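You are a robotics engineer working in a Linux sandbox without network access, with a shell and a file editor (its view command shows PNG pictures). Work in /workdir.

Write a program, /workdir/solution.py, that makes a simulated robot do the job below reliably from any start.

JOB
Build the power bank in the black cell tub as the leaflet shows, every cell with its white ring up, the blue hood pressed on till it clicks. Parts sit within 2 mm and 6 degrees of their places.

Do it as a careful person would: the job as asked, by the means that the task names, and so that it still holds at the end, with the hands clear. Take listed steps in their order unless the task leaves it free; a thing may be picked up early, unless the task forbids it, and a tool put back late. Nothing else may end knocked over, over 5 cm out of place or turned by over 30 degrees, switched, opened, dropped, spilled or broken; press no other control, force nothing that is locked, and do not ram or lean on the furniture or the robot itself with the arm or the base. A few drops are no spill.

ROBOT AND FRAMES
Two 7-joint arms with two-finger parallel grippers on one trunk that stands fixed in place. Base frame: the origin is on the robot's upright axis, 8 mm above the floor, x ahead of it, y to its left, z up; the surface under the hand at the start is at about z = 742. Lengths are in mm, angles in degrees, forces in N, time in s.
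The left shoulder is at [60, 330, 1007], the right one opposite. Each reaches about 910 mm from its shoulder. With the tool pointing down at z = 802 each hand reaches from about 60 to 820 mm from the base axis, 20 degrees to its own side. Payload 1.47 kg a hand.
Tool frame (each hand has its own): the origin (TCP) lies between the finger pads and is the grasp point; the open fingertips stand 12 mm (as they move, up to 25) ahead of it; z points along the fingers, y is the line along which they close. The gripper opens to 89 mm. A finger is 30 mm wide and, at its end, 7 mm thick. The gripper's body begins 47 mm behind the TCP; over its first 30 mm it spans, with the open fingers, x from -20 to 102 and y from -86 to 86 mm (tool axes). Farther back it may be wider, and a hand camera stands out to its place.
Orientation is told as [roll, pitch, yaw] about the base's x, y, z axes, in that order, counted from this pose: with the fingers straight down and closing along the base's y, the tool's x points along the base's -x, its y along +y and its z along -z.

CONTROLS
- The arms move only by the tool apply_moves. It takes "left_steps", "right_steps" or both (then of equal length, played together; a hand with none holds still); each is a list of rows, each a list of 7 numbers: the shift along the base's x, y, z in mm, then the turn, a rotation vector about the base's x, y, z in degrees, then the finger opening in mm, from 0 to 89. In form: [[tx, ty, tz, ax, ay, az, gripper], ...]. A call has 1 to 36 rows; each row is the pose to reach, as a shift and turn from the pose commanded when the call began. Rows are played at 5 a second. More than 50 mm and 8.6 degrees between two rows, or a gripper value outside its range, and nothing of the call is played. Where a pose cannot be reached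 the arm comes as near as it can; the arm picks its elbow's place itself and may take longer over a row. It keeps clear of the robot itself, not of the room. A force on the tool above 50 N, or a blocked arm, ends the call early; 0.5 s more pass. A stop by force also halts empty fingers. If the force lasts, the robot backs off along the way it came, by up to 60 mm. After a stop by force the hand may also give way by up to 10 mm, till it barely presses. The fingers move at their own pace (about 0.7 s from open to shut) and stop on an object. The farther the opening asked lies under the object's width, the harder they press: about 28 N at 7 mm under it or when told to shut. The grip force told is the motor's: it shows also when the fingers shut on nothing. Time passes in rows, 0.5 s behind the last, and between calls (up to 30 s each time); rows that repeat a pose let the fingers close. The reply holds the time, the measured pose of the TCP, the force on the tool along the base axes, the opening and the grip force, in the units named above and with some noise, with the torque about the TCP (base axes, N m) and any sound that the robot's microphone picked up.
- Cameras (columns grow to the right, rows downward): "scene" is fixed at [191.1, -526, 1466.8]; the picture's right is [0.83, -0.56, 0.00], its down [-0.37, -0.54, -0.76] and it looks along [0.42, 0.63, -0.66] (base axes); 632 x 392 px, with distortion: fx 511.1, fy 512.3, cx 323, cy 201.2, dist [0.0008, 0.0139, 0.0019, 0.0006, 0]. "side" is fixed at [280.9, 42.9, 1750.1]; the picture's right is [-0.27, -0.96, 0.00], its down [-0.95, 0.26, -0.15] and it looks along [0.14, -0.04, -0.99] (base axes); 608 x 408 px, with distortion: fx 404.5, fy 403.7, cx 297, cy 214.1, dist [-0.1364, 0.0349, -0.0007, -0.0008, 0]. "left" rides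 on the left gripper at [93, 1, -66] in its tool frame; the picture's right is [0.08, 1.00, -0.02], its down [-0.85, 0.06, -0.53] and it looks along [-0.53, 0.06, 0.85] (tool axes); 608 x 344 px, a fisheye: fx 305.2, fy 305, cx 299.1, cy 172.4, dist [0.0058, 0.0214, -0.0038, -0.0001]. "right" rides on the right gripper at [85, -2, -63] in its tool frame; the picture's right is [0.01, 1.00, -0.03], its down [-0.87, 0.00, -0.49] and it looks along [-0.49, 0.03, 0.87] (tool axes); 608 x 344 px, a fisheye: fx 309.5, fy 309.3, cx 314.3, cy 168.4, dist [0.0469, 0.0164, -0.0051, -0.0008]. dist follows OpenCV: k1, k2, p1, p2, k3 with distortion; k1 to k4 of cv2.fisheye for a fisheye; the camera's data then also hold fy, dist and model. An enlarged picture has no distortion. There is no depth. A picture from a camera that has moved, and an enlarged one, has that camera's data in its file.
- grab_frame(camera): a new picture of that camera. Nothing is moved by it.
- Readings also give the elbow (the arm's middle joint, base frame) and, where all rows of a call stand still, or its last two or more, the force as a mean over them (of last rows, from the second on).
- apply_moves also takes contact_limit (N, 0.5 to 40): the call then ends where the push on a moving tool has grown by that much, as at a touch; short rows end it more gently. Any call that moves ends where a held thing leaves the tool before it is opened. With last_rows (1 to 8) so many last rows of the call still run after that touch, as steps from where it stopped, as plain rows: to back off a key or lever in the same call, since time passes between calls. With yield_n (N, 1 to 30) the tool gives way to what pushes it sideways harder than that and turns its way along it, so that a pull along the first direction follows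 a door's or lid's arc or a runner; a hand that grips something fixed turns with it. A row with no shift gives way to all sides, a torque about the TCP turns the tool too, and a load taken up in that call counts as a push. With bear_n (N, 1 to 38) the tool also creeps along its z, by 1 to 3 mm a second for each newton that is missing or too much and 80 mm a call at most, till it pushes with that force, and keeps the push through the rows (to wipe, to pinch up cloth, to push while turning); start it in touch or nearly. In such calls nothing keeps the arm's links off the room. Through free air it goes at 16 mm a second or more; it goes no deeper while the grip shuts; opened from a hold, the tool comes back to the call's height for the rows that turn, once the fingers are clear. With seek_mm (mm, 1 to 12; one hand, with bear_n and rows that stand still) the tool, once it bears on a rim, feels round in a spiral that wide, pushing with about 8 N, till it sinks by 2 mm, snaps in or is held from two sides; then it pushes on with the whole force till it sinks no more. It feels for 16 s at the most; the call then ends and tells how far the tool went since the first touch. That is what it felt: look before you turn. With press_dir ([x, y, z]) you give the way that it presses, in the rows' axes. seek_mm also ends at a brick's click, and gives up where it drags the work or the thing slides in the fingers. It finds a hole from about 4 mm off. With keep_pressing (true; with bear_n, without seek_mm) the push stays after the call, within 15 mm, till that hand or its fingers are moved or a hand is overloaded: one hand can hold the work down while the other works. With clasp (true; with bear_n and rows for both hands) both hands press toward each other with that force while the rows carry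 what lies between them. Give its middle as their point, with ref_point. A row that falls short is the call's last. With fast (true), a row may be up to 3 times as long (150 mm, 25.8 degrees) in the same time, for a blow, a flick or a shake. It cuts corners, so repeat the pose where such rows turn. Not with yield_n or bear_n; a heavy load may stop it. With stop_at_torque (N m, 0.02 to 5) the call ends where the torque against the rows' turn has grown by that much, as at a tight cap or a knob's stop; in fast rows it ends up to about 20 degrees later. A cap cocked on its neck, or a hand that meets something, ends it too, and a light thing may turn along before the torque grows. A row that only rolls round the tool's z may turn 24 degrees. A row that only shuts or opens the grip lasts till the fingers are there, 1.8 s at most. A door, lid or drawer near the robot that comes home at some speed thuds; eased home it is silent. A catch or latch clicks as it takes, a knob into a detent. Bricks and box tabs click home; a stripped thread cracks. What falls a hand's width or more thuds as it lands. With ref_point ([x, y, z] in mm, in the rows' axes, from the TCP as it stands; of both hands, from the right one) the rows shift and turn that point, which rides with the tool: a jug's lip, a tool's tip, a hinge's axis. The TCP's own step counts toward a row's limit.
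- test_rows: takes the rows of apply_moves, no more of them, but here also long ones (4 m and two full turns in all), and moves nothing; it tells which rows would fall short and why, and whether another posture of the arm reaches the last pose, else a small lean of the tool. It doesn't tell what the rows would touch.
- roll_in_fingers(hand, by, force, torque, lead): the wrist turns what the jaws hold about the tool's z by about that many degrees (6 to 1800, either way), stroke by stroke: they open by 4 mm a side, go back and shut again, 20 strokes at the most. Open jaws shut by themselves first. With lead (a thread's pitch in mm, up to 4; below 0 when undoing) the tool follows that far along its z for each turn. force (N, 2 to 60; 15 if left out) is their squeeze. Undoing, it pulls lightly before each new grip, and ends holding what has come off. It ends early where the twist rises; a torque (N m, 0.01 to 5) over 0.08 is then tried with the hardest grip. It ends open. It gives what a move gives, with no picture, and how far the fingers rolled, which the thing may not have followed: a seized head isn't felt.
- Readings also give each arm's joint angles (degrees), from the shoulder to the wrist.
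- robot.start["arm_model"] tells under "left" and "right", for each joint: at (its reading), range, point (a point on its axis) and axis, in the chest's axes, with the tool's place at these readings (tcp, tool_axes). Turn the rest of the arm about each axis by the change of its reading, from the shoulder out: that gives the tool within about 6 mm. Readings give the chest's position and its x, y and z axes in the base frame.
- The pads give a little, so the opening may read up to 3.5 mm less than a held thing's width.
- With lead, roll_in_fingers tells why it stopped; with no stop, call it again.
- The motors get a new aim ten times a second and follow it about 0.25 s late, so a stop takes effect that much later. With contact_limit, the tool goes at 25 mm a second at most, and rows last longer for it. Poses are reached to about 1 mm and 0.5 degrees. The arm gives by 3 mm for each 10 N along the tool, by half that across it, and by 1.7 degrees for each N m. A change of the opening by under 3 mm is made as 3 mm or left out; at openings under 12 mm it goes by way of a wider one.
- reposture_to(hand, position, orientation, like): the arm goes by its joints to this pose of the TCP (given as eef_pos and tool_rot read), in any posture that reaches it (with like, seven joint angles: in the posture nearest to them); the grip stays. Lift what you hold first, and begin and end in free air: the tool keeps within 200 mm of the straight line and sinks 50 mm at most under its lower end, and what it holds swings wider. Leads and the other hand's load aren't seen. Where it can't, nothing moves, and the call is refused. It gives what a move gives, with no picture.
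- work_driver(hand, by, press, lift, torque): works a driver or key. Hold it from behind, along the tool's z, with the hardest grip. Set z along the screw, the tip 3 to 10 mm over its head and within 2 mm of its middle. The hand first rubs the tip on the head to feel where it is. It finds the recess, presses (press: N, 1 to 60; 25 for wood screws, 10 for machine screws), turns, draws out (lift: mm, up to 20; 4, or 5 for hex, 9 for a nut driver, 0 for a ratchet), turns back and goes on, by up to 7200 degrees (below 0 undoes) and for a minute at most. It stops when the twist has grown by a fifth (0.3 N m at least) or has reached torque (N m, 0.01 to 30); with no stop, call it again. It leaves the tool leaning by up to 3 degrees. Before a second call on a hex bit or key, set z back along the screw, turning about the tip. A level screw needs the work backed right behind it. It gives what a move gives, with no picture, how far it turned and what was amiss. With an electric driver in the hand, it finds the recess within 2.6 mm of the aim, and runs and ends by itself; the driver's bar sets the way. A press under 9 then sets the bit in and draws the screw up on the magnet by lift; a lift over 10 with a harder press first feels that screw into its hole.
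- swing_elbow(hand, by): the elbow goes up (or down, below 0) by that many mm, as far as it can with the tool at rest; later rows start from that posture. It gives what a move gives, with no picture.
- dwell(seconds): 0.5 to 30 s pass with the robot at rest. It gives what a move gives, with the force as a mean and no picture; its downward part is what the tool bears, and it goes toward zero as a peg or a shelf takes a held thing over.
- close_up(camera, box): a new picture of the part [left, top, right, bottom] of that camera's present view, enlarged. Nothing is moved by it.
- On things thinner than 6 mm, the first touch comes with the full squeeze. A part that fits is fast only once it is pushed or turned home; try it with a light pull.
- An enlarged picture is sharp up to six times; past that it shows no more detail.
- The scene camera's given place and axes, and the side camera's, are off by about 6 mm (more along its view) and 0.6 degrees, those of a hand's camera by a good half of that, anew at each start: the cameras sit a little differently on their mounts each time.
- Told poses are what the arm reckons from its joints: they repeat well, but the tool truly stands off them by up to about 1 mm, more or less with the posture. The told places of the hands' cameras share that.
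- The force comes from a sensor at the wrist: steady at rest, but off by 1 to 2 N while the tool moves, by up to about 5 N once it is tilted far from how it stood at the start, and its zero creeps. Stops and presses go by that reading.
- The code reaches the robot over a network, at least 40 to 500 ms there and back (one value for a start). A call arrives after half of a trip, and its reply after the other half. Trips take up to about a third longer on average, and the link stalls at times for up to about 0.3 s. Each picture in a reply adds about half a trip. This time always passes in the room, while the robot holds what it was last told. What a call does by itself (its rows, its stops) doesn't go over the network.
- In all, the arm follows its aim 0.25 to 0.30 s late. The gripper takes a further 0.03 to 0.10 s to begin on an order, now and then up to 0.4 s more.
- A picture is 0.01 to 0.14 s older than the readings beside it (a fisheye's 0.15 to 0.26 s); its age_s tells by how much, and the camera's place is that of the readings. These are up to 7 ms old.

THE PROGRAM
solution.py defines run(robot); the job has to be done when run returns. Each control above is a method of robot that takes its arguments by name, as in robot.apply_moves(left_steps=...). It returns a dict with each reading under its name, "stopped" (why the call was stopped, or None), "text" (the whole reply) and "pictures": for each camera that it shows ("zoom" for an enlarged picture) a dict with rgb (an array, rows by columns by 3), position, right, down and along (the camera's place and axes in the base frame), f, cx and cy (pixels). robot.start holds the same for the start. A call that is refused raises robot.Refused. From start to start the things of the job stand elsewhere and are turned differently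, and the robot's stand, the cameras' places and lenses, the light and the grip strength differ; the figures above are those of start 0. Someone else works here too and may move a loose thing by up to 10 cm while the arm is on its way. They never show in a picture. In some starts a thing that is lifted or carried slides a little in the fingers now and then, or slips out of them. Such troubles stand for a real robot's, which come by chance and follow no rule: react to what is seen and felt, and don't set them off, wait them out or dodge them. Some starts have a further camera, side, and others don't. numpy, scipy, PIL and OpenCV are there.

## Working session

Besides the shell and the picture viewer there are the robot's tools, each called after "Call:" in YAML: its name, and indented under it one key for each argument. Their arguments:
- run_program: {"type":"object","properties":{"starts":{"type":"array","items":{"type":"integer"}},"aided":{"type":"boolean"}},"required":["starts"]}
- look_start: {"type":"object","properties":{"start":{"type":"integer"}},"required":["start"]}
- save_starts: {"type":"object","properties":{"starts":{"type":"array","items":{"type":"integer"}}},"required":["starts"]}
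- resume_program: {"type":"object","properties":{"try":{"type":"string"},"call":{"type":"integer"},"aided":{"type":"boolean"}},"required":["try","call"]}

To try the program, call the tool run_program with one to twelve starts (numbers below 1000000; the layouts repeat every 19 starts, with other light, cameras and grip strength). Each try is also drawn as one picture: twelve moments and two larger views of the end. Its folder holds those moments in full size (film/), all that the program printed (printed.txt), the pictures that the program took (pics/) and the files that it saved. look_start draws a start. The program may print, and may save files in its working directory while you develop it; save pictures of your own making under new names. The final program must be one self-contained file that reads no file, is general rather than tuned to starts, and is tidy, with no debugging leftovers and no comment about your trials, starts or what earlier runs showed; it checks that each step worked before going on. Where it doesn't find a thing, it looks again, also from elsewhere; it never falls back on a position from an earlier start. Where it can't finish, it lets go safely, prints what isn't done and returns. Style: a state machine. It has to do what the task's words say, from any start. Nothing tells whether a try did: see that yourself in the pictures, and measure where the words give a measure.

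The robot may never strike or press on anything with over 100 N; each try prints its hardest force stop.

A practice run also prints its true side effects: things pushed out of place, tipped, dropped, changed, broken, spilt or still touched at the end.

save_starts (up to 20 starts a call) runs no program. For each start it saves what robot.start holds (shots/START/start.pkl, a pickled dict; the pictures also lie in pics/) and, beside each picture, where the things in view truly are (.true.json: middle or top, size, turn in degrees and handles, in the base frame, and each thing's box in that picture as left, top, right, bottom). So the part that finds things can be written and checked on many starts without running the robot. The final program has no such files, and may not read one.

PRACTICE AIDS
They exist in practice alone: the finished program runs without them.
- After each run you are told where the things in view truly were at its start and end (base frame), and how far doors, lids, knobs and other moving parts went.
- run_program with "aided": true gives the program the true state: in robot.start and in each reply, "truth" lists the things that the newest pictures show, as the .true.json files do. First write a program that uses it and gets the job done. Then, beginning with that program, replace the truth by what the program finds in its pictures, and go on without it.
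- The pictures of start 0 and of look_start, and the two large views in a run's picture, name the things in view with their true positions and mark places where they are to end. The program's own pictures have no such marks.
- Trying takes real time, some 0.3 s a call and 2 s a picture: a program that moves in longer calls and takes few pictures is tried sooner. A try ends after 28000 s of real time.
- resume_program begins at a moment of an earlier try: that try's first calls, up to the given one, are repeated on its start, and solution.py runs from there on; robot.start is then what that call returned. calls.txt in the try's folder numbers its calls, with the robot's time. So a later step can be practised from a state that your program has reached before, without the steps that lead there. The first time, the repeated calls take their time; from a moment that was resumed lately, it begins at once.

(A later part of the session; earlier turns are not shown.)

```bash
cd /workdir && cat src/10_geometry.py src/20_shapes.py src/40_arm.py
```

```text
"""Builds the power bank: six cells, contact frame, board, gauge, button and hood go onto the cell tub.

Lengths are in mm and angles in degrees. A pose is a 4 x 4 matrix in the base frame. Each part's own
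frame has its origin in the middle of its foot and z up, as the part stands in the finished bank.
"""
import contextlib
import copy
import enum
import functools
import itertools
from collections import namedtuple

import cv2
import numpy as np
from scipy import ndimage
from scipy.optimize import least_squares
from scipy.spatial.transform import Rotation

X, Y, Z = np.eye(3)
HANDS = ("left", "right")
DOWN = np.diag([-1.0, 1.0, -1.0])


# ---------------------------------------------------------------- geometry

def turn(vector):
    return Rotation.from_rotvec(np.asarray(vector, float), degrees=True).as_matrix()


def turn_vector(matrix):
    return Rotation.from_matrix(matrix[:3, :3]).as_rotvec(degrees=True)


def pose(position=(0, 0, 0), axes=np.eye(3)):
    result = np.eye(4)
    result[:3, :3], result[:3, 3] = axes, position
    return result


def inverse(p):
    return pose(-p[:3, :3].T @ p[:3, 3], p[:3, :3].T)


def apply(p, points):
    return np.asarray(points, float) @ p[:3, :3].T + p[:3, 3]


def shifted(p, by):
    return pose(p[:3, 3] + by, p[:3, :3])


def unit(v):
    return v / np.maximum(np.linalg.norm(v, axis=-1, keepdims=True), 1e-9)


def length(v):
    return float(np.linalg.norm(v))


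def angle_between(a, b):
    return float(np.degrees(np.arccos(np.clip(unit(a) @ unit(b), -1, 1))))


def heading(v):
    return float(np.degrees(np.arctan2(v[1], v[0])))


def swing(a, b):
    """The rotation vector of the shortest turn from direction a to direction b."""
    return unit(np.cross(a, b)) * angle_between(a, b)


def spaced(points, gap, count):
    """The first few of the points that keep that gap from each other."""
    chosen = []
    for point in points:
        if len(chosen) < count and all(length(point - other) > gap for other in chosen):
            chosen.append(point)
    return chosen


def rounded_rectangle(half_x, half_y, radius):
    steps = 9 if radius > 2 else 3
    corners = []
    for quarter, (sx, sy) in enumerate([(1, 1), (-1, 1), (-1, -1), (1, -1)]):
        a = (quarter + np.linspace(0.002, 0.998, steps)) * np.pi / 2
        middle = [sx * (half_x - radius), sy * (half_y - radius)]
        corners.append(middle + radius * np.c_[np.cos(a), np.sin(a)])
    return np.concatenate(corners)


def box(low, high, place=np.eye(4)):
    """A box as five rows: its three axes, its middle and its half sizes."""
    low, high = np.minimum(low, high), np.maximum(low, high)
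    return np.vstack([place[:3, :3].T, apply(place, (low + high) / 2), (high - low) / 2])


def box_gaps(first, second):
    """For each box of the first list: a lower bound on its distance to the boxes of the second."""
    a, b = np.broadcast_arrays(np.array(first)[:, None], np.array(second)[None])
    crossed = np.cross(a[:, :, :3, None], b[:, :, None, :3]).reshape(*a.shape[:2], 9, 3)
    axes = np.concatenate([a[:, :, :3], b[:, :, :3], unit(crossed + 1e-7)], axis=2)
    gaps = np.abs(axes @ (a[:, :, 3] - b[:, :, 3])[..., None])
    for c in (a, b):
        gaps -= np.abs(axes @ c[:, :, :3].swapaxes(2, 3)) @ c[:, :, 4, :, None]
    return gaps[..., 0].max(2).min(1)


# ---------------------------------------------------------------- the parts' shapes

# A body is an upright prism whose outline shows against its background by its hue. A mark is a flat
# figure that is told from its surroundings by its hue. Both are rounded rectangles seen from above.
# facing: 1 for what counts only from above, -1 only from below.
Body = namedtuple("Body", "hue x y half_x half_y radius foot top bevel facing", defaults=(0,))
Mark = namedtuple("Mark", "hue x y half_x half_y radius z facing", defaults=(1,))

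CELL_LENGTH, RACK_PITCH, RACK_FLOOR, FRAME_PLATE = 65.0, 48.1, 6.0, 7.3
POCKETS = [(x, y) for y in (10.2, -10.2) for x in (-20.4, 0.0, 20.4)]
PORTS = [(-17.0, 10.0), (2.0, 10.0)]
GAUGE_SEAT, BUTTON_SEAT = (-10.0, -8.5), (16.0, -7.0)


def fence(hue, x, y, half_x, half_y, foot, top, wall=1.3):
    return [Body(hue, x + s * (half_x - wall / 2), y, wall / 2, half_y, 0.2, foot, top, 0.25) for s in (-1, 1)] \
        + [Body(hue, x, y + s * (half_y - wall / 2), half_x, wall / 2, 0.2, foot, top, 0.25) for s in (-1, 1)]


DRAWINGS = {
    "tub": [Body("dark", 0, 0, 34.5, 24.3, 3.0, 0, 8.8, 0.4), Body("dark", 0, 0, 32.6, 22.4, 1.1, 1.0, 30.0, 0.4)]
    + [Mark("dark", x, y, 9.45, 9.45, 4.1, 29.8) for x, y in POCKETS]
    + [Mark("bright", x, y, 4.55, 4.55, 4.55, 3.2) for x, y in POCKETS],
    "cell": [Body("green", 0, 0, 9.2, 9.2, 9.2, 0, 64.7, 0.6), Mark("white", 0, 0, 7.0, 7.0, 7.0, 64.9),
             Mark("dark", 0, 0, 4.35, 4.35, 4.35, 64.9), Mark("white", 0, 0, 8.3, 8.3, 8.3, 0, -1)],
    "ring": [Body(None, 0, 0, 9.2, 9.2, 9.2, -3, 0, 0.6), Mark("white", 0, 0, 7.0, 7.0, 7.0, -0.1)],
    "frame": [Body("bright", 0, 0, 32.45, 22.25, 1.8, 0, 7.0, 0.4), Mark("dark", 0, 0, 28.3, 18.3, 0.2, 9.1),
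              Mark("dark", 0, 0, 30.55, 20.35, 1.5, 0.1, -1)] + fence("bright", 0, 0, 29.6, 19.6, 7.0, 9.2),
    "board": [Body("olive", 0, 0, 28.0, 18.0, 1.3, 0, 1.6, 0.3, -1), Mark("green", 0, 0, 27.9, 17.9, 1.3, 1.6),
              Body(None, 20.0, 10.5, 4.3, 4.3, 1.0, 1.6, 5.6, 0.3)]
    + [Body("bright", x, y, 6.6, 2.9, 0.5, 1.6, 11.6, 0.2) for x, y in PORTS]
    + [Mark("blue", x, y + 1.06, 5.35, 1.03, 0.1, 11.6) for x, y in PORTS]
    + fence("black", *GAUGE_SEAT, 12.55, 7.05, 1.6, 4.3) + fence("black", *BUTTON_SEAT, 7.05, 7.05, 1.6, 4.3),
    "gauge": [Body("bright", 0, 0, 11.0, 5.5, 0.5, 0, 7.5, 0.2), Mark("dark", 0, 0, 10.43, 4.94, 0.1, 7.5)]
    + [Mark("bright", 4.78 * x, 0, 1.52, 3.0, 0.5, 7.5) for x in (-1.5, -0.5, 0.5, 1.5)],
    "button": [Body("orange", 0, 0, 5.5, 5.5, 5.5, 0, 7.9, 0.6), Body("orange", 0, 0, 3.7, 3.7, 3.7, 7.0, 12.6, 0.7)],
    "hood": [Body("blue", 0, 0, 34.5, 24.3, 2.9, 0, 74.6, 0.45), Mark("dark", 0, 0, 33.0, 22.9, 1.5, 0, -1)]
    + [Mark("hole", x, y, 7.85, 4.1, 0.5, 74.1) for x, y in PORTS]
    + [Mark("hole", *GAUGE_SEAT, 9.6, 3.9, 0.5, 74.1), Mark("hole", *BUTTON_SEAT, 4.95, 4.95, 4.95, 74.1)],
}


class Prism:
    """A body at a given scale: its corners, and the planes that bound it."""

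    def __init__(self, body, scale=1.0):
        self.hue, self.facing = body.hue, body.facing
        x, y, half_x, half_y, radius, foot, top, bevel = np.array(body[1:9], float) * scale
        wide = rounded_rectangle(half_x, half_y, radius) + [x, y]
        narrow = (wide - [x, y]) * [1 - bevel / half_x, 1 - bevel / half_y] + [x, y]
        layers = [(narrow, foot), (wide, foot + bevel), (wide, top - bevel), (narrow, top)]
        self.corners = np.concatenate([np.c_[ring, np.full(len(ring), z)] for ring, z in layers])
        a = np.linspace(0, 2 * np.pi, 16 if radius > 2 else 4, endpoint=False)
        self.normals = np.r_[np.c_[np.cos(a), np.sin(a), 0 * a], [Z, -Z]]
        self.offsets = (self.corners @ self.normals.T).max(0)

    def pierce(self, eye, points, grow=0.0):
        """Where the rays from the eye enter the prism (1 is at the point); infinite for those that miss."""
        slope = (points - eye) @ self.normals.T
        slope[np.abs(slope) < 1e-9] = 1e-9
        at = (self.offsets + grow - self.normals @ eye) / slope
        enter = np.where(slope < 0, at, 0).max(1)
        leave = np.where(slope > 0, at, np.inf).min(1)
        return np.where(enter < leave, enter, np.inf)


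class Shape:
    """One part or several put together, each given as its kind and its place."""

    def __init__(self, parts, scale):
        self.prisms, self.marks = [], []
        for kind, (x, y, z) in parts:
            bodies = [item for item in DRAWINGS[kind] if isinstance(item, Body)]
            own = range(len(self.prisms), len(self.prisms) + len(bodies))
            self.prisms += [Prism(b._replace(x=b.x + x, y=b.y + y, foot=b.foot + z, top=b.top + z), scale) for b in bodies]
            for mark in (item for item in DRAWINGS[kind] if isinstance(item, Mark)):
                ring = rounded_rectangle(mark.half_x, mark.half_y, mark.radius) + [mark.x + x, mark.y + y]
                self.marks.append((mark.hue, np.c_[ring, np.full(len(ring), mark.z + z)] * scale, mark.facing, own))
        self.corners = np.concatenate([prism.corners for prism in self.prisms])
        low, high = self.corners.min(0), self.corners.max(0)
        self.middle, self.half, self.height = (low + high) / 2, (high - low) / 2, high[2]
        self.size = 2 * length(self.half)

    def boxes(self, place):
        return [box(prism.corners.min(0), prism.corners.max(0), place) for prism in self.prisms]

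    def blinds(self, place):
        return [(prism, place) for prism in self.prisms]

    def filling(self):
        """Points spread through the shape's volume."""
        points = [self.corners]
        for prism in self.prisms:
            spans = zip(prism.corners.min(0), prism.corners.max(0))
            grid = np.array(list(itertools.product(*(np.linspace(a, b, int(22 * (b - a) / self.size) + 2) for a, b in spans))))
            points.append(grid[(grid @ prism.normals.T < prism.offsets + 0.3).all(1)])
        return np.concatenate(points)

    def resting(self, x, y, level, axes):
        """The pose with these axes, the middle over x, y and the lowest point on the level."""
        middle = axes @ self.middle
        return pose([x - middle[0], y - middle[1], level - (self.corners @ axes[2]).min()], axes)


# ---------------------------------------------------------------- the arms

OPEN, WRIST, SPAN = 89.0, 247.0, 625.0


class Blocked(Exception):
    """A move can't be made, or was cut short."""


class Slipped(Exception):
    """The held part has left the fingers."""


class Stuck(Exception):
    """The job can't be carried on."""


def tip_reach(opening):
    """How far the fingertips stand ahead of the TCP; they swing on links."""
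    return np.sqrt(55.0 ** 2 - ((opening - 17.9) / 2) ** 2) - 29.9


def finger_spans(opening):
    """Both fingers' thin ends and thick roots, each as two opposite corners in the tool frame."""
    tip, half = tip_reach(opening), opening / 2
    return [([-15, side * half, tip - back], [15, side * (half + thick), tip - front])
            for thick, front, back in ((7, 0, 18), (15, 18, 45)) for side in (-1, 1)]


def lean_and_yaw(p):
    lean = swing(-Z, p[:3, 2])
    return lean, heading(-(turn(-lean) @ p[:3, 0]))


def between(start, end, stride, rounds=0):
    """Poses from start to end: the tool's lean and yaw change evenly, the yaw by the short way plus rounds."""
    (lean0, yaw0), (lean1, yaw1) = lean_and_yaw(start), lean_and_yaw(end)
    spin = (yaw1 - yaw0 + 180) % 360 - 180 + 360 * rounds
    way = end[:3, 3] - start[:3, 3]
    count = int(max(1, np.ceil(length(way) / stride), np.ceil((abs(spin) + length(lean1 - lean0)) / 7.5)))
    return [pose(start[:3, 3] + way * k, turn(lean0 + (lean1 - lean0) * k) @ turn(Z * (yaw0 + spin * k)) @ DOWN)
            for k in np.arange(1, count + 1) / count]


class Arm:
    def __init__(self, robot, name):
        self.robot, self.name, self.side = robot, name, 1 if name == "left" else -1
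        self.reading = robot.start
        self.shoulder = np.array(robot.start["chest position"]) + robot.start["arm_model"][name]["point"][0]
        self.aim, self.calm = self.tool, 1  # the commanded pose, averaged from the readings since the last stop
        self.opening, self.holding, self.load = OPEN, False, []
        self.lens = robot.start["pictures"].get(name) or robot.grab_frame(camera=name)["pictures"][name]
        self.told_mount = inverse(self.tool) @ self.told_camera(self.lens)
        self.mount = self.told_mount
        self.heard, self.missed = "", []

    @property
    def tool(self):
        axes = Rotation.from_euler("xyz", self.reading[self.name + "_tool_rot"], degrees=True).as_matrix()
        return pose(self.reading[self.name + "_eef_pos"], axes @ DOWN)

    @property
    def width(self):
        return self.reading[self.name + "_grip_width"]

    @property
    def joints(self):
        return self.reading[self.name + "_joint angles"]

    @property
    def force(self):
        return np.array(self.reading[self.name + "_contact_force"])

    def posture(self, p):
        """With the elbow up: the wrist's distance from the shoulder, its bend, and the tool's roll from its stop."""
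        z = p[:3, 2]
        forearm = unit((p[:3, 3] - self.shoulder) * [1, 1, 0])
        for _ in range(4):
            back = -unit(forearm - (forearm @ z) * z)
            wrist = p[:3, 3] - WRIST * z + 76 * back - self.shoulder
            stretch = length(wrist)
            corner = np.arccos(np.clip((stretch ** 2 + 351 ** 2 - 298 ** 2) / (2 * 351 * stretch), -1, 1))
            slope = np.arcsin(wrist[2] / stretch) - corner - np.radians(12.75)
            forearm = unit(wrist * [1, 1, 0]) * np.cos(slope) + Z * np.sin(slope)
        roll = np.degrees(np.arctan2(np.cross(back, p[:3, 0]) @ z, back @ p[:3, 0])) % 360
        return stretch, angle_between(forearm, z), roll

    def strain(self, p):
        """0 for an easy pose; more near the arm's limits or poses that it missed; infinite beyond the limits."""
        stretch, bend, roll = self.posture(p)
        from_other_arm = length((apply(p, -WRIST * Z) - self.shoulder * [1, -1, 1])[:2])
        margins = np.array([(SPAN - stretch) / 60, (stretch - 170) / 90, (bend - 20) / 25, (145 - bend) / 25,
                            (min(roll, 360 - roll) - 14) / 45, (from_other_arm - 150) / 60])
        misses = sum(((length((p - miss)[:2, 3]) < 90) + (length((p - miss)[:3, :3]) < 0.6)) ** 2 for miss in self.missed)
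        return np.inf if margins.min() < 0 else float((np.maximum(1 - margins, 0) ** 2).sum()) + misses

    def within_reach(self, p):
        """The pose, drawn toward the shoulder if it is too far out."""
        return shifted(p, unit((self.shoulder - p[:3, 3]) * [1, 1, 0]) * 1.2 * max(0, self.posture(p)[0] - SPAN + 5))

    def facing(self, position, roll):
        """The upright tool pose at that place, rolled that far from the stop at which the camera faces the shoulder."""
        yaw = heading(np.asarray(position) - self.shoulder) + self.side * roll
        return pose(position, turn(Z * yaw) @ DOWN)

    def boxes(self, p, opening):
        """The hand as boxes: the fingers' ends first, then their roots, links, body, wrist and camera."""
        camera, links = self.told_mount[:3, 3], opening / 2 + 42
        spans = finger_spans(opening) + [
            ([-18, 12 - links, -47], [18, links - 12, tip_reach(opening) - 45]), ([-22, -links, -95], [22, links, -47]),
            ([-40, -55, -160], [40, 55, -77]), ([-50, -50, -300], [50, 50, -150]),
            (camera - [22, 22, 30], camera + [22, 22, 20]), ([30, -10, -150], [camera[0] + 5, 10, -80])]
        return [box(low, high, p) for low, high in spans]

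    def rows(self, path):
        """The poses as rows; their rotation vectors go on smoothly past half a turn."""
        rows = [np.zeros(7)]
        for p in path:
            vector = turn_vector(p @ inverse(self.aim))
            vector = min(vector, vector - 360 * unit(vector), key=lambda v: length(v - rows[-1][3:6]))
            rows.append(np.r_[p[:3, 3] - self.aim[:3, 3], vector, self.opening])
        return [row.tolist() for row in rows[1:]]

    def play(self, path, **options):
        """Runs through the poses; tells whether the arm was stopped on the way."""
        for first in range(0, len(path), 36):
            piece = path[first:first + 36]
            try:
                self.note(self.robot.apply_moves(**{self.name + "_steps": self.rows(piece)}, **options))
            except self.robot.Refused as refusal:
                raise Blocked(str(refusal)) from refusal
            stopped, tool, goal = self.reading["stopped"], self.tool, piece[-1]
            miss, twist = tool[:3, 3] - goal[:3, 3], turn_vector(tool @ inverse(goal))
            short = length(miss) > 4 or length(twist) > 2.5
            self.calm = 1 if stopped or short else min(self.calm + 1, 10)
            self.aim = pose(goal[:3, 3] + miss / self.calm, turn(twist / self.calm) @ goal[:3, :3])
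            if self.holding and self.width < self.holding:
                self.holding, self.load = False, []
                raise Slipped()
            if stopped or short:
                if options:
                    return True
                self.missed.append(path[-1])
                raise Blocked(stopped or "the arm fell short")
        return False

    def note(self, reply):
        self.reading = reply
        self.heard += " ".join(line for line in reply["text"].lower().splitlines() if line.startswith("heard"))

    def pause(self, seconds=0.5):
        self.note(self.robot.dwell(seconds=seconds))

    def line(self, *targets, stride=35.0, settle=0, **options):
        path = [self.aim]
        for target in targets:
            path += between(path[-1], target, stride)
        return self.play(path[1:] + [path[-1]] * settle, **options)

    def back_off(self, by):
        """Rises from a push; the arm springs back meanwhile, so it gets less far than told."""
        with contextlib.suppress(Blocked):
            self.line(shifted(self.aim, by * Z), stride=8, settle=2)

    def grip(self, opening):
        self.opening = float(np.clip(opening, 0, OPEN))
        self.play([self.aim] * 3)

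    def reaches(self, path):
        rows = self.rows(path)[::-max(3, len(path) // 30 + 1)][::-1]
        return "fall short" not in self.robot.test_rows(**{self.name + "_steps": rows})["text"]

    def raise_elbow(self):
        with contextlib.suppress(self.robot.Refused):
            self.note(self.robot.swing_elbow(hand=self.name, by=200))
        self.aim, self.calm = self.tool, 1

    def travel(self, target, height, settle=3):
        """Goes up to the height, across and down to the target, turning the way that the last joint allows.

        Long moves let the elbow sag sideways, which costs reach; then it is raised first.
        """
        up, over = (shifted(p, Z * max(0, height - p[2, 3])) for p in (self.aim, target))
        for _ in range(2):
            if 32 < abs(self.joints[2]) < 148 and abs(self.joints[1]) > 15:
                self.line(up)
                self.raise_elbow()
        rise, sink = between(self.aim, up, 30), between(over, target, 30)
        roll = 180 - self.side * self.joints[6]

        def roll_miss(path):
            rolls = np.unwrap([roll] + [self.posture(p)[2] for p in path[::-2][::-1]], period=360)
            return abs(rolls[-1] - 180)

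        ways = sorted((between(up, over, 22 if self.holding else 40, rounds) for rounds in (0, 1, -1)), key=roll_miss)
        for way in ways[:2]:
            if self.reaches(rise + way + sink):
                self.play(rise + way + sink + [target] * settle)
                return
        self.line(shifted(up, Z * max(0, height + 50 - up[2, 3])))
        angles = Rotation.from_matrix(target[:3, :3] @ DOWN).as_euler("xyz", degrees=True)
        elbow_up = [-self.side * heading(target[:3, 3] - self.shoulder), 10, 0, 100, 0, 70,
                    self.side * float(180 - self.posture(target)[2])]
        try:
            self.note(self.robot.reposture_to(hand=self.name, position=self.within_reach(shifted(over, 50 * Z))[:3, 3].tolist(),
                                              orientation=angles.tolist(), like=elbow_up))
        except self.robot.Refused as refusal:
            self.missed.append(target)
            raise Blocked(str(refusal)) from refusal
        self.aim = self.tool
        self.line(target, settle=settle)

    @staticmethod
    def told_camera(picture):
        axes = Rotation.from_matrix(np.array([picture["right"], picture["down"], picture["along"]]).T)
        return pose(picture["position"], axes.as_matrix())

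    def view(self, picture):
        tool = self.told_camera(picture) @ inverse(self.told_mount)
        fingers = []
        links = [([-15, side * self.width / 2, -60], [15, side * (self.width / 2 + 35), tip_reach(self.width) - 42])
                 for side in (-1, 1)]
        for low, high in finger_spans(self.width) + links:
            (x, y, z), (half_x, half_y, half_z) = box(low, high)[3:]
            fingers.append((Prism(Body(None, x, y, half_x + 1, half_y, 0.1, z - half_z, z + half_z, 0.1)), tool))
        view = View(picture, tool @ self.mount, fingers + [(prism, tool @ hold) for prism, hold in self.load])
        view.tool = tool
        return view

    def look(self):
        return self.view(self.robot.grab_frame(camera=self.name)["pictures"][self.name])

    def close_up(self, point, size):
        """An enlarged picture of what lies within that size round the point."""
        wide, point = View(self.lens, self.tool @ self.mount), np.asarray(point)
        half = float(np.clip(size / 2 * wide.pixels_per_mm(point), 36, wide.extent.min() / 2 - 1))
        middle = np.clip(wide.project(point), half, wide.extent - half)
        frame = [int(v) for v in (*(middle - half), *(middle + half))]
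        return self.view(self.robot.close_up(camera=self.name, box=frame)["pictures"]["zoom"])
```

```bash
cd /workdir && cat src/60_plan.py; cat dbg.py; cat t_drop.py
```

```text
# ---------------------------------------------------------------- choosing hands and grips

# The leaflet's steps. seat: the part's place in the tub. entry: how far above that it starts to go in.
# release: how far above it the fingers let go. slack: how far above it the part may stop and still be in.
# guides: the parts of the bank that it has to fit.
Step = namedtuple("Step", "kind seat entry release slack guides")
STEPS = [Step("cell", (x, y, 3.0), 27.0, 14.5, 20.0, ("tub",)) for x, y in POCKETS] + [
    Step("frame", (0, 0, 63.0), 5.0, 0, 2.2, ("tub", "cell")),
    Step("board", (0, 0, 70.0), 2.2, 0, 1.2, ("frame",)),
    Step("gauge", (*GAUGE_SEAT, 71.6), 2.7, 0, 1.4, ("board",)),
    Step("button", (*BUTTON_SEAT, 71.6), 2.7, 0.4, 1.5, ("board",)),
    Step("hood", (0, 0, 8.8), 61.2, 0, 7.0, ("frame", "board", "gauge", "button"))]

# Tries at getting a part in: its shift along the tool's x and y, and the push.
PROBES = [(0, 0, 4), (0, 0, 5), (0, 0, 10)] + [(x, y, 6) for x, y in (
    (0.8, 0), (-0.8, 0), (0, 0.8), (0, -0.8), (1.6, 0), (-1.6, 0), (1, 1), (-1, -1), (1, -1), (-1, 1))]

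# Ways to hold a part, the best first. width: between the fingers. yaw: the closing line's angle to the part's y.
# point: what lies between the fingertips. aside: how far that is off their middle. past: how far they pass it.
# leans: the fingers' angles to the part's z.
Hold = namedtuple("Hold", "width yaw point leans aside past", defaults=((0,), 0, 0))
HOLDS = {
    "cell": [Hold(18.4, 0, (0, 0, 52)), Hold(18.4, 0, (0, 0, 46), (45, 60), 0, -4), Hold(18.4, 0, (0, 0, 34), (90,), 0, 6),
             Hold(18.4, 0, (0, 0, 60), (30, 60, 90), 0, 3), Hold(18.4, 0, (0, 0, 19), (120, 135), 0, -4),
             Hold(18.4, 0, (0, 0, 6), (90, 120), 0, 3), Hold(18.4, 0, (0, 0, 13), (180,))],
    "frame": [Hold(64.9, 90, (0, 0, 1.5)), Hold(44.5, 0, (0, 0, 1.5)), Hold(44.5, 0, (22, 0, 2.5)),
              Hold(64.9, 90, (0, 15, 3)), Hold(44.5, 0, (23, 0, 8.2), (113,), -15),
              Hold(44.5, 0, (15, 0, 6), (180,)), Hold(64.9, 90, (0, 10, 6), (180,))],
    "board": [Hold(5.8, 0, (-7.5, 10, 5.5)), Hold(56.0, 90, (0, 12, 0.8), (100,), -6, 3),
              Hold(56.0, 90, (0, -12, 0.8), (-100,), -6, 3), Hold(56.0, 90, (0, 8, 0.8), (162,), 0, 7)],
    "gauge": [Hold(22.0, 90, (0, -3.5, 3.0)), Hold(22.0, 90, (0, 0, 3.7), (90, -90), -11.5, 4.0),
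              Hold(22.0, 90, (0, 0, 3.7), (180,), -11, 2)],
    "button": [Hold(11.0, 10, (0, 0, 3.5), aside=8.5), Hold(11.0, 10, (0, 0, 3.5), aside=-8.5),
               Hold(11.0, 0, (0, 0, 4), (90,), -11.5, 4.0), Hold(11.0, 0, (0, 0, 6), (180,), -11)],
    "hood": [Hold(48.6, 0, (0, 0, 54)), Hold(69.0, 90, (0, 0, 54), (0, 30, 45, 60, -30, -45, -60), 0, 3),
             Hold(69.0, 90, (0, 0, 40), (90, -90)), Hold(48.6, 0, (0, 0, 54), (45, -45, 90, -90), 0, -6),
             Hold(69.0, 90, (0, 0, 20), (135, -135, 180))],
}
# Let go on the table at these leans, the parts settle on the face below.
SELF_RIGHTING = {"gauge": 26.0, "button": 28.0, "frame": 70.0, "board": 65.0}
Grip = namedtuple("Grip", "arm tool width upright rank rough", defaults=(False,))
Move = namedtuple("Move", "grip start end final")


def grips(kind, scale, arms):
    for arm, (rank, hold), flip in itertools.product(arms, enumerate(HOLDS[kind]), (0, 180)):
        for lean in hold.leans:
            axes = turn(Z * hold.yaw) @ turn(Y * lean) @ turn(Z * flip) @ DOWN
            tcp = np.array(hold.point) * scale + axes @ [-hold.aside, 0, hold.past - tip_reach(hold.width * scale)]
            yield Grip(arm, pose(tcp, axes), hold.width * scale, lean == 0, rank)


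@functools.cache
def spins(kind):
    return [pose(axes=turn(Z * 360 * k / SPIN[kind])) for k in range(SPIN[kind])]


def turned_like(kind, place, like):
    """A round part's pose, turned about its own axis to be nearest to the other pose."""
    if SPIN[kind] <= 2:
        return place
    return place @ pose(axes=turn(Z * heading(place[:3, :3].T @ like[:3, 0])))


def nearest_face(thing):
    """The face on which the thing would come to rest, and its axes then."""
    ups = [(face, thing.pose[:3, :3] @ (face @ spin[:3, :3])[2]) for face in FACES[thing.kind] for spin in spins(thing.kind)]
    face, up = max(ups, key=lambda pair: pair[1][2])
    return face, turn(swing(up, Z)) @ thing.pose[:3, :3]


def wide_opening(width):
    return min(width + 11, OPEN)


def narrow_opening(width):
    return max(width + 5, 12.5)


class Bank(Thing):
    """The tub with the parts that are in it so far."""

    def __init__(self, place, scale, level):
        super().__init__("tub", None, place)
        self.scale, self.level, self.parts = scale, level, []
        self.fill([])

    def fill(self, steps):
        self.parts = [("tub", (0, 0, 0))] + [(step.kind, step.seat) for step in steps]
        kinds = [kind for kind, _ in self.parts if kind not in ("gauge", "button")]
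        self.hues = list(dict.fromkeys(HUES[kind][0] for kind in kinds[::-1]))
        self.spin, self.shape = 1 if steps else SPIN["tub"], self.shape_of(HUES)

    def seat(self, step):
        return self.pose @ pose(np.array(step.seat) * self.scale)

    def shape_of(self, kinds):
        return Shape([part for part in self.parts if part[0] in kinds], self.scale)

    def blinds_for(self, kinds):
        """What hides those of its parts: the ones that were put on them."""
        order = [kind for kind, _ in self.parts]
        later = set(order[order.index(kinds[0]):]) - set(kinds)
        return self.shape_of(later).blinds(self.pose) if later else []


class Planner:
    """Finds the easiest way to bring a part to its seat, if need be by setting it down and taking it anew."""
    REGRIP = 4.0

    def __init__(self, bench):
        self.bench, self.random = bench, np.random.default_rng(0)
        self.grips = {kind: list(grips(kind, bench.scale, bench.ready)) for kind in HOLDS}

    @staticmethod
    def effort(grip, place, opening, obstacles):
        tool = place @ grip.tool
        strain = grip.arm.strain(tool) if tool[2, 2] < -0.35 and abs(tool[2, 1]) < 0.6 else np.inf
        if np.isinf(strain):
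            return strain
        hand = grip.arm.boxes(tool, grip.width)[:2] + grip.arm.boxes(tool, opening)
        if grip.width < 25:
            hand[0] = box([-15, -opening / 2, -20], [15, opening / 2, tip_reach(grip.width)], tool)
        spare = (box_gaps(hand, obstacles) - [-0.7, -0.7, -0.7, -0.7, 2, 2, 5, 5, 8, 15, 6, 8]).min()
        return np.inf if spare < 0 else strain + 2 / (1 + spare / 3) + abs(grip.arm.posture(tool)[2] - 180) / 900

    def efforts(self, thing, place, opening, obstacles, bias=lambda tool: 0.0, eased=lambda place, grip: place):
        """For each grip: the least effort over the turns that leave the part looking the same, and the part's pose."""
        results = []
        for grip in self.grips[thing.kind]:
            places = [eased(place @ spin, grip) for spin in spins(thing.kind)]
            efforts = [self.effort(grip, p, opening(grip.width), obstacles) + bias(p @ grip.tool) for p in places]
            results.append((min(efforts) + 0.15 * grip.rank, places[np.argmin(efforts)]))
        return np.array([effort for effort, _ in results]), [place for _, place in results]

    def free_spots(self, thing):
        bench = self.bench
        hull = cv2.convexHull(np.array(bench.outline, np.float32))
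        grid = np.array([(x, y) for x in np.arange(240.0, 720, 15) for y in np.arange(-300.0, 300, 15)
                         if cv2.pointPolygonTest(hull, (x, y), True) > -25])
        posts = [box([x - 1, y - 1, bench.table], [x + 1, y + 1, bench.table + 60]) for x, y in grid]
        room = box_gaps(posts, bench.obstacles(thing)[1:])
        order = np.argsort(np.abs(grid - [480, 0]).sum(1) / 8 - np.minimum(room, 90))
        return spaced(grid[order][room[order] > thing.shape.size / 2.5 + 6], 70, 6)

    def stops(self, thing):
        """Poses on free spots of the table in which the thing could be set down."""
        nearest = nearest_face(thing)[0]
        faces = [UPRIGHT] + [nearest] * (nearest is not UPRIGHT)
        faces += [face for face in FACES[thing.kind][1:2] if nearest is ON_HEAD and face is not ON_HEAD]
        return [thing.shape.resting(x, y, self.bench.table, turn(Z * yaw) @ face) for x, y in self.free_spots(thing)
                for face in faces for yaw in range(0, 360 // (SPIN[thing.kind] if face is UPRIGHT else 1), 30)]

    def plan(self, thing, seat, doubt, held_by=None, by_table=False):
        """The next move, or None. With doubt, as after a failed try, near equals of the best way get their turn."""
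        options, obstacles = self.grips[thing.kind], self.bench.obstacles(thing)

        def chance(_):
            return doubt * self.random.random()

        def from_the_front(tool):
            return chance(tool) + (0.6 * (1 + tool[:3, 0] @ seat[:3, 1]) if thing.kind == "cell" else 0)

        def eased(place, grip):
            lean = swing((place @ grip.tool)[:3, 2], -Z)
            if thing.kind not in SELF_RIGHTING or length(lean) < 70 or place[2, 2] < -0.3:
                return place
            axes = turn(unit(lean) * SELF_RIGHTING[thing.kind]) @ place[:3, :3]
            return thing.shape.resting(*apply(place, thing.shape.middle)[:2], self.bench.table, axes)

        taking, starts = self.efforts(thing, thing.pose, wide_opening, obstacles, chance)
        taking += [0.3 * (grip.arm is not self.bench.working) for grip in options]
        if held_by:
            taking = np.array([0 if grip is held_by else np.inf for grip in options])
        seating, ends = self.efforts(thing, seat, narrow_opening, obstacles, from_the_front)
        seating += [0 if grip.upright else np.inf for grip in options]
        direct = taking + seating + (np.inf if by_table else 0)
        stops = self.stops(thing) if direct.min() > 2 * self.REGRIP else []
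        if stops:
            setting, places = zip(*(self.efforts(thing, stop, narrow_opening, obstacles, eased=eased) for stop in stops))
            retaking = np.array([self.efforts(thing, stop, wide_opening, obstacles)[0] for stop in stops])
            onward = seating
            for _ in range(3):
                by_stop = np.array(setting) + (retaking + onward).min(1, keepdims=True) + self.REGRIP
                onward = np.minimum(seating, by_stop.min(0))
            stop, best = np.unravel_index((taking + by_stop).argmin(), by_stop.shape)
            if taking[best] + by_stop[stop, best] < direct.min():
                return Move(options[best], starts[best], places[stop][best], False)
        best = direct.argmin()
        return Move(options[best], starts[best], ends[best], True) if np.isfinite(direct[best]) else None

    def pinches(self, thing):
        """Rough grips from above on any stretch of the thing; a skew, tapering, shallow or lopsided one has a high rank."""
        points = apply(thing.pose, thing.shape.filling()) - thing.middle
        for yaw, lean in itertools.product(range(0, 360, 15), (0, -20, 20)):
            axes = turn(Z * yaw) @ turn(Y * lean) @ DOWN
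            local = points @ axes
            for aside, depth in itertools.product(np.linspace(local[:, 0].min() - 9, local[:, 0].max() + 9, 7), (15, 10, 6)):
                tips = local[np.abs(local[:, 0] - aside) < 15, 2].min() + depth
                between, around = (local[(np.abs(local[:, 0] - aside) < 15 + more) & (local[:, 2] < tips + more)] for more in (0, 4))
                low, high = between[:, 1].min(), between[:, 1].max()
                if 4 < high - low < 72:
                    one, other = (between[np.abs(between[:, 1] - y) < 1.2][:, ::2] for y in (low, high))
                    skew = length(np.maximum(one.min(0) - other.max(0), other.min(0) - one.max(0)).clip(0)) / (high - low)
                    taper = np.ptp(around[:, 1]) - (high - low)
                    rank = 40 * skew + 6 * taper + 60 / depth + abs(aside) / 3 + abs(lean) / 10
                    tool = pose(thing.middle + axes @ [aside, (low + high) / 2, tips - tip_reach(high - low)], axes)
                    for arm in self.bench.ready:
                        yield Grip(arm, inverse(thing.pose) @ tool, high - low, False, rank, True)

    def clearing(self, thing, doubt):
        """A move that takes the thing out of an awkward place and lays it on a free spot, or None."""
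        obstacles, ways = self.bench.obstacles(thing), []
        for grip in sorted(self.pinches(thing), key=lambda grip: grip.rank):
            effort = self.effort(grip, thing.pose, wide_opening(grip.width), obstacles) if len(ways) < 30 else np.inf
            if np.isfinite(effort):
                ways.append((effort + 0.15 * grip.rank + doubt * self.random.random(), grip))
        axes = nearest_face(thing)[1], thing.pose[:3, :3]
        ends = [(2 * index, thing.shape.resting(x, y, self.bench.table, turn(Z * yaw) @ axes[index]))
                for x, y in self.free_spots(thing)[:3] for index in (0, 1) for yaw in (0, 90, -90)]
        moves = [(effort + extra + self.effort(grip, end, narrow_opening(grip.width), obstacles), Move(grip, thing.pose, end, False))
                 for effort, grip in ways for extra, end in ends]
        return min([(1e6, None), *moves], key=lambda move: move[0])[1]


# ======== development hooks
import pickle, time, builtins, traceback
np.set_printoptions(suppress=True, linewidth=200, precision=2)
_L = []; _V = []; _B = []
def print(*a):
    _L.append(" ".join(str(x) for x in a)); open('log.txt', 'a').write(_L[-1] + "\n")
def _draw(v, sh, P, label):
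    im = (255 * (np.clip(v.rgb[..., ::-1], 0, 255) / 255) ** .8).astype(np.uint8).copy()
    if P is not None:
        e = visible_edges(v, sh, P)
        if len(e.points):
            g, c = match_edges(v, e, 4)
            for p, gg, k in zip(e.pixels, g, c):
                cv2.circle(im, tuple(int(t) for t in np.rint(p * 16)), 22, (0, 255, 0) if k > .2 and abs(gg) < 2 else (0, 0, 255), -1, cv2.LINE_AA, 4)
    cv2.putText(im, label, (4, 22), 0, .7, (0, 255, 255), 2)
    return im
def _keep(tag, v, sh, guess, f):
    n = len(_V); _V.append(0)
    cv2.imwrite('v%03d.jpg' % n, _draw(v, sh, f.pose, '%d %s %.2f %d' % (n, tag, f.score, f.seen)))
    pic = dict(v.picture); pic['rgb'] = cv2.imencode('.png', pic['rgb'])[1]
    pickle.dump((tag, pic, v.camera, getattr(v, 'tool', None), [(p.__dict__, w) for p, w in v.blinds], {**sh.__dict__, 'prisms': [p.__dict__ for p in sh.prisms]}, guess, f.pose), open('v%03d.pkl' % n, 'wb'))
    d = None if f.pose is None or guess is None else (f.pose[:3, 3] - guess[:3, 3], turn_vector(f.pose @ inverse(guess)))
    print('   v%d' % n, tag, '%.2f' % f.score, f.seen, *(d or ()))
import sys as _sys
_loc, _fit, _rec, _play = locate, fit_pose, Bench.sightings, Arm.play
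def locate(view, shape, place, *a, **k):
    f = _loc(view, shape, place, *a, **k)
    who = _sys._getframe(1).f_code.co_name
    if who in ('measure', 'audit') or who == 'gone' and f.score < .5: _keep('loc' if who == 'measure' else who, view, shape, place, f)
    return f
def fit_pose(views, shape, guess, *a, **k):
    f = _fit(views, shape, guess, *a, **k); who = _sys._getframe(1).f_code.co_name
    if who in ('measure_hold', 'feel_height', 'adjust'): _keep(who[-4:], views[0], shape, guess, f)
    return f
_two, _best = from_two_sides, best_fit
def from_two_sides(views, shape, places):
    f = _two(views, shape, places)
    if _sys._getframe(1).f_code.co_name == 'measure':
        print('   joint %.2f' % f.score, *(() if f.pose is None else (f.pose[:3, 3], 'axis', f.pose[:3, 2], 'yaw %.2f' % heading(f.pose[:3, 0]))))
    return f
def best_fit(fits):
    f = _best(fits); fr = _sys._getframe(1)
    if fr.f_code.co_name == 'examine' and 'by_its_ends' in traceback.extract_stack(fr, 1)[0].line:
        for v in fr.f_locals['views']: _keep('exa', v, fr.f_locals['thing'].shape, None, f)
        for g in sorted(fr.f_locals['fits'], key=lambda g: -g.score)[:8:2]:
            if g.pose is not None: print('    hyp %.2f' % g.score, g.seen, apply(g.pose, fr.f_locals['thing'].shape.middle).round(), g.pose[:3, 2])
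    return f
def _rec2(self, thing, view, point, *a, **k):
    f = _rec(self, thing, view, point, *a, **k)
    if _sys._getframe(1).f_code.co_name == 'spot': _keep('rec' + 'L' * a[2] + ' ' + thing.kind + str(point[:2].round()), view, thing.shape, None, _best(f))
    return f
Bench.sightings = _rec2
def _play2(self, path, **o):
    b = _B[0]; h = self.heard
    try: return _play(self, path, **o)
    finally:
        if b.now in ('insert', 'press', 'grasp', 'set_down') or self.reading['stopped']:
            if b.now in ('insert',): d = inverse(b.goal) @ self.tool @ b.hold; rel = (d[:3, 3], turn_vector(d))
            elif b.now == 'press': rel = (apply(inverse(b.goal), self.tool[:3, 3]) - Z * (tip_reach(0) + b.part.shape.height),)
            else: rel = (self.tool[:3, 3] - path[-1][:3, 3], turn_vector(self.tool @ inverse(path[-1])))
            extra = [l for l in self.reading['text'].splitlines() if not l.startswith(('left', 'right', 'time_s', 'chest'))]
            print('     mv', *rel, 'F', self.force, 'w', self.width, *o.values(), ' '.join(extra).replace('the force on the tool changed by as much as was asked','touch').replace('the commanded pose is now the measured one','')[:200])
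Arm.play = _play2
_T = []
def _true(kind, near):
    c = [t for t in _T if t['name'].endswith(kind)]
    if not c: return ''
    t = min(c, key=lambda t: length(np.array(t['centre']) - near)); return 'true-est %s tilt %s' % ((np.array(t['centre']) - near).round(1), t.get('tilt'))
_mh = Builder.measure_hold
def _mh2(self):
    h = self.hold; _mh(self); m = self.part.shape.middle; d = apply(self.hold, m) - apply(h, m); a = turn_vector(self.hold @ inverse(h))
    P = self.arm.tool @ self.hold
    print('  SLID' if length(d) > 2 or length(a) > 3 else '  hold', d.round(1), a.round(1), 'tilt %.0f' % angle_between(P[:3, 2], Z), _true(self.part.kind, apply(P, m)))
Builder.measure_hold = _mh2
_st = Builder.stray
def _st2(self):
    r = _st(self); print('  STRAY %.2f' % r); return r
Builder.stray = _st2
DROPS = {}
_go = Builder.go
def _go2(self, target):
    a = self.arm; n = STEPS.index(self.step)
    if a.holding and self.now == 'align' and n in DROPS:
        share, lean, up = DROPS.pop(n); rng = np.random.default_rng(int(self.bench.table * 100) + n)
        at = a.aim[:3, 3] + (target - a.aim)[:3, 3] * share; at[2] = max(target[2, 3] * (share > .9), self.bench.table + 135 + 50 * (self.part.shape.height > 50))
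        R = a.aim[:3, :3]
        if share == 0: at[2] = a.aim[2, 3] + up
        if lean:
            at[:2] = self.planner.stops(self.part)[0][:2, 3]
            R = min((turn(Z * y) @ DOWN @ turn(Y * lean) for y in range(0, 360, 20)), key=lambda R: a.strain(pose(at, R)) + rng.random())
        a.travel(self.clear_above(pose(at + [*rng.normal(0, 4, 2), 0], R), 5), self.bench.table + (230 if lean else 150 if share else 0))
        a.holding, a.load = False, []; a.grip(a.width + 14); a.pause(1.5); print('DROPPED', self.part.kind, at.round(), lean); raise Slipped()
    return _go(self, target)
Builder.go = _go2
def _wrap(name):
    f = getattr(Builder, name)
    def g(self):
        self.now = name; a = self.bench.working
        print('%s %s %s t=%.0f cpu=%.0f' % (name.upper(), self.step.kind if self.step else '', a.name if a else '', a.reading['time_s'] if a else 0, time.process_time()), np.round(a.joints[:3]) if a else '')
        r = f(self)
        if name == 'survey':
            print('  scale %.4f table %.1f' % (self.bench.scale, self.bench.table), [(x.name, (inverse(x.told_mount) @ x.mount)[:3, 3]) for x in self.bench.ready])
        if name == 'check' and self.part.pose is not None:
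            off = inverse(self.goal) @ self.part.pose; print('RESULT', self.part.kind, self.part.middle - apply(self.goal, self.part.shape.middle), turn_vector(off).round(1))
        if name in ('audit', 'search'): print('  done', [STEPS.index(s) for s in self.done], 'lost', [t.kind for t in self.bench.lost])
        if name == 'examine' and self.part.pose is not None: print('  EXAMINED', self.part.middle, 'axis', self.part.pose[:3, 2], _true(self.part.kind, self.part.middle))
        if name == 'plan' and r in (State.APPROACH, State.ALIGN, State.SET_DOWN):
            m = self.move; g0, g1 = m.start @ m.grip.tool, m.end @ m.grip.tool
            print('  ', m.grip.arm.name, 'w%.0f' % m.grip.width, 'rough' * m.grip.rough, 'final', m.final, *[x for g_ in (g0, g1) for x in (g_[:3, 3].round(), 'lean', lean_and_yaw(g_)[0][:2].round(), 'yaw %.0f' % lean_and_yaw(g_)[1], 'strain %.1f' % m.grip.arm.strain(g_))])
        return r
    setattr(Builder, name, g)
for _s in State:
    if _s is not State.DONE: _wrap(_s.name.lower())
def run(robot):
    cu = robot.close_up
    class R:
        def __getattr__(s, n): return getattr(robot, n)
        def test_rows(s, **k):
            r = robot.test_rows(**k)
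            if 'fall short' in r['text']: print('  SHORT', ' '.join(r['text'].split())[:230], *[np.round(a.joints) for a in _B[0].bench.arms])
            return r
        def close_up(s, **k):
            r = cu(**k); _T[:] = r.get('truth') or []; return r
    b = Builder(R()); b.now = ''; _B.append(b)
    if 'setup' in globals(): setup(b, np.random.default_rng(int(abs(sum(robot.start['left_eef_pos'])) * 10) + int(robot.start['pictures']['scene']['rgb'].sum())))
    try: b.run()
    except Exception: print(traceback.format_exc())
    builtins.print("\n".join([l for l in _L[:-1] if l.startswith('Setback')][-8:] + _L[-1:])[-700:])

def setup(b, rng):
    for n in rng.choice([4, 6, 7, 8, 9, 10], 3, replace=False):
        r = rng.random()
        DROPS[int(n)] = (0, 0, rng.uniform(0, 70)) if r < 0.45 else (rng.uniform(0.1, 1.0), 0, 0) if r < 0.8 else (0.5, rng.choice([-45, 30, 45]), 0)
    print('drops', DROPS)
```

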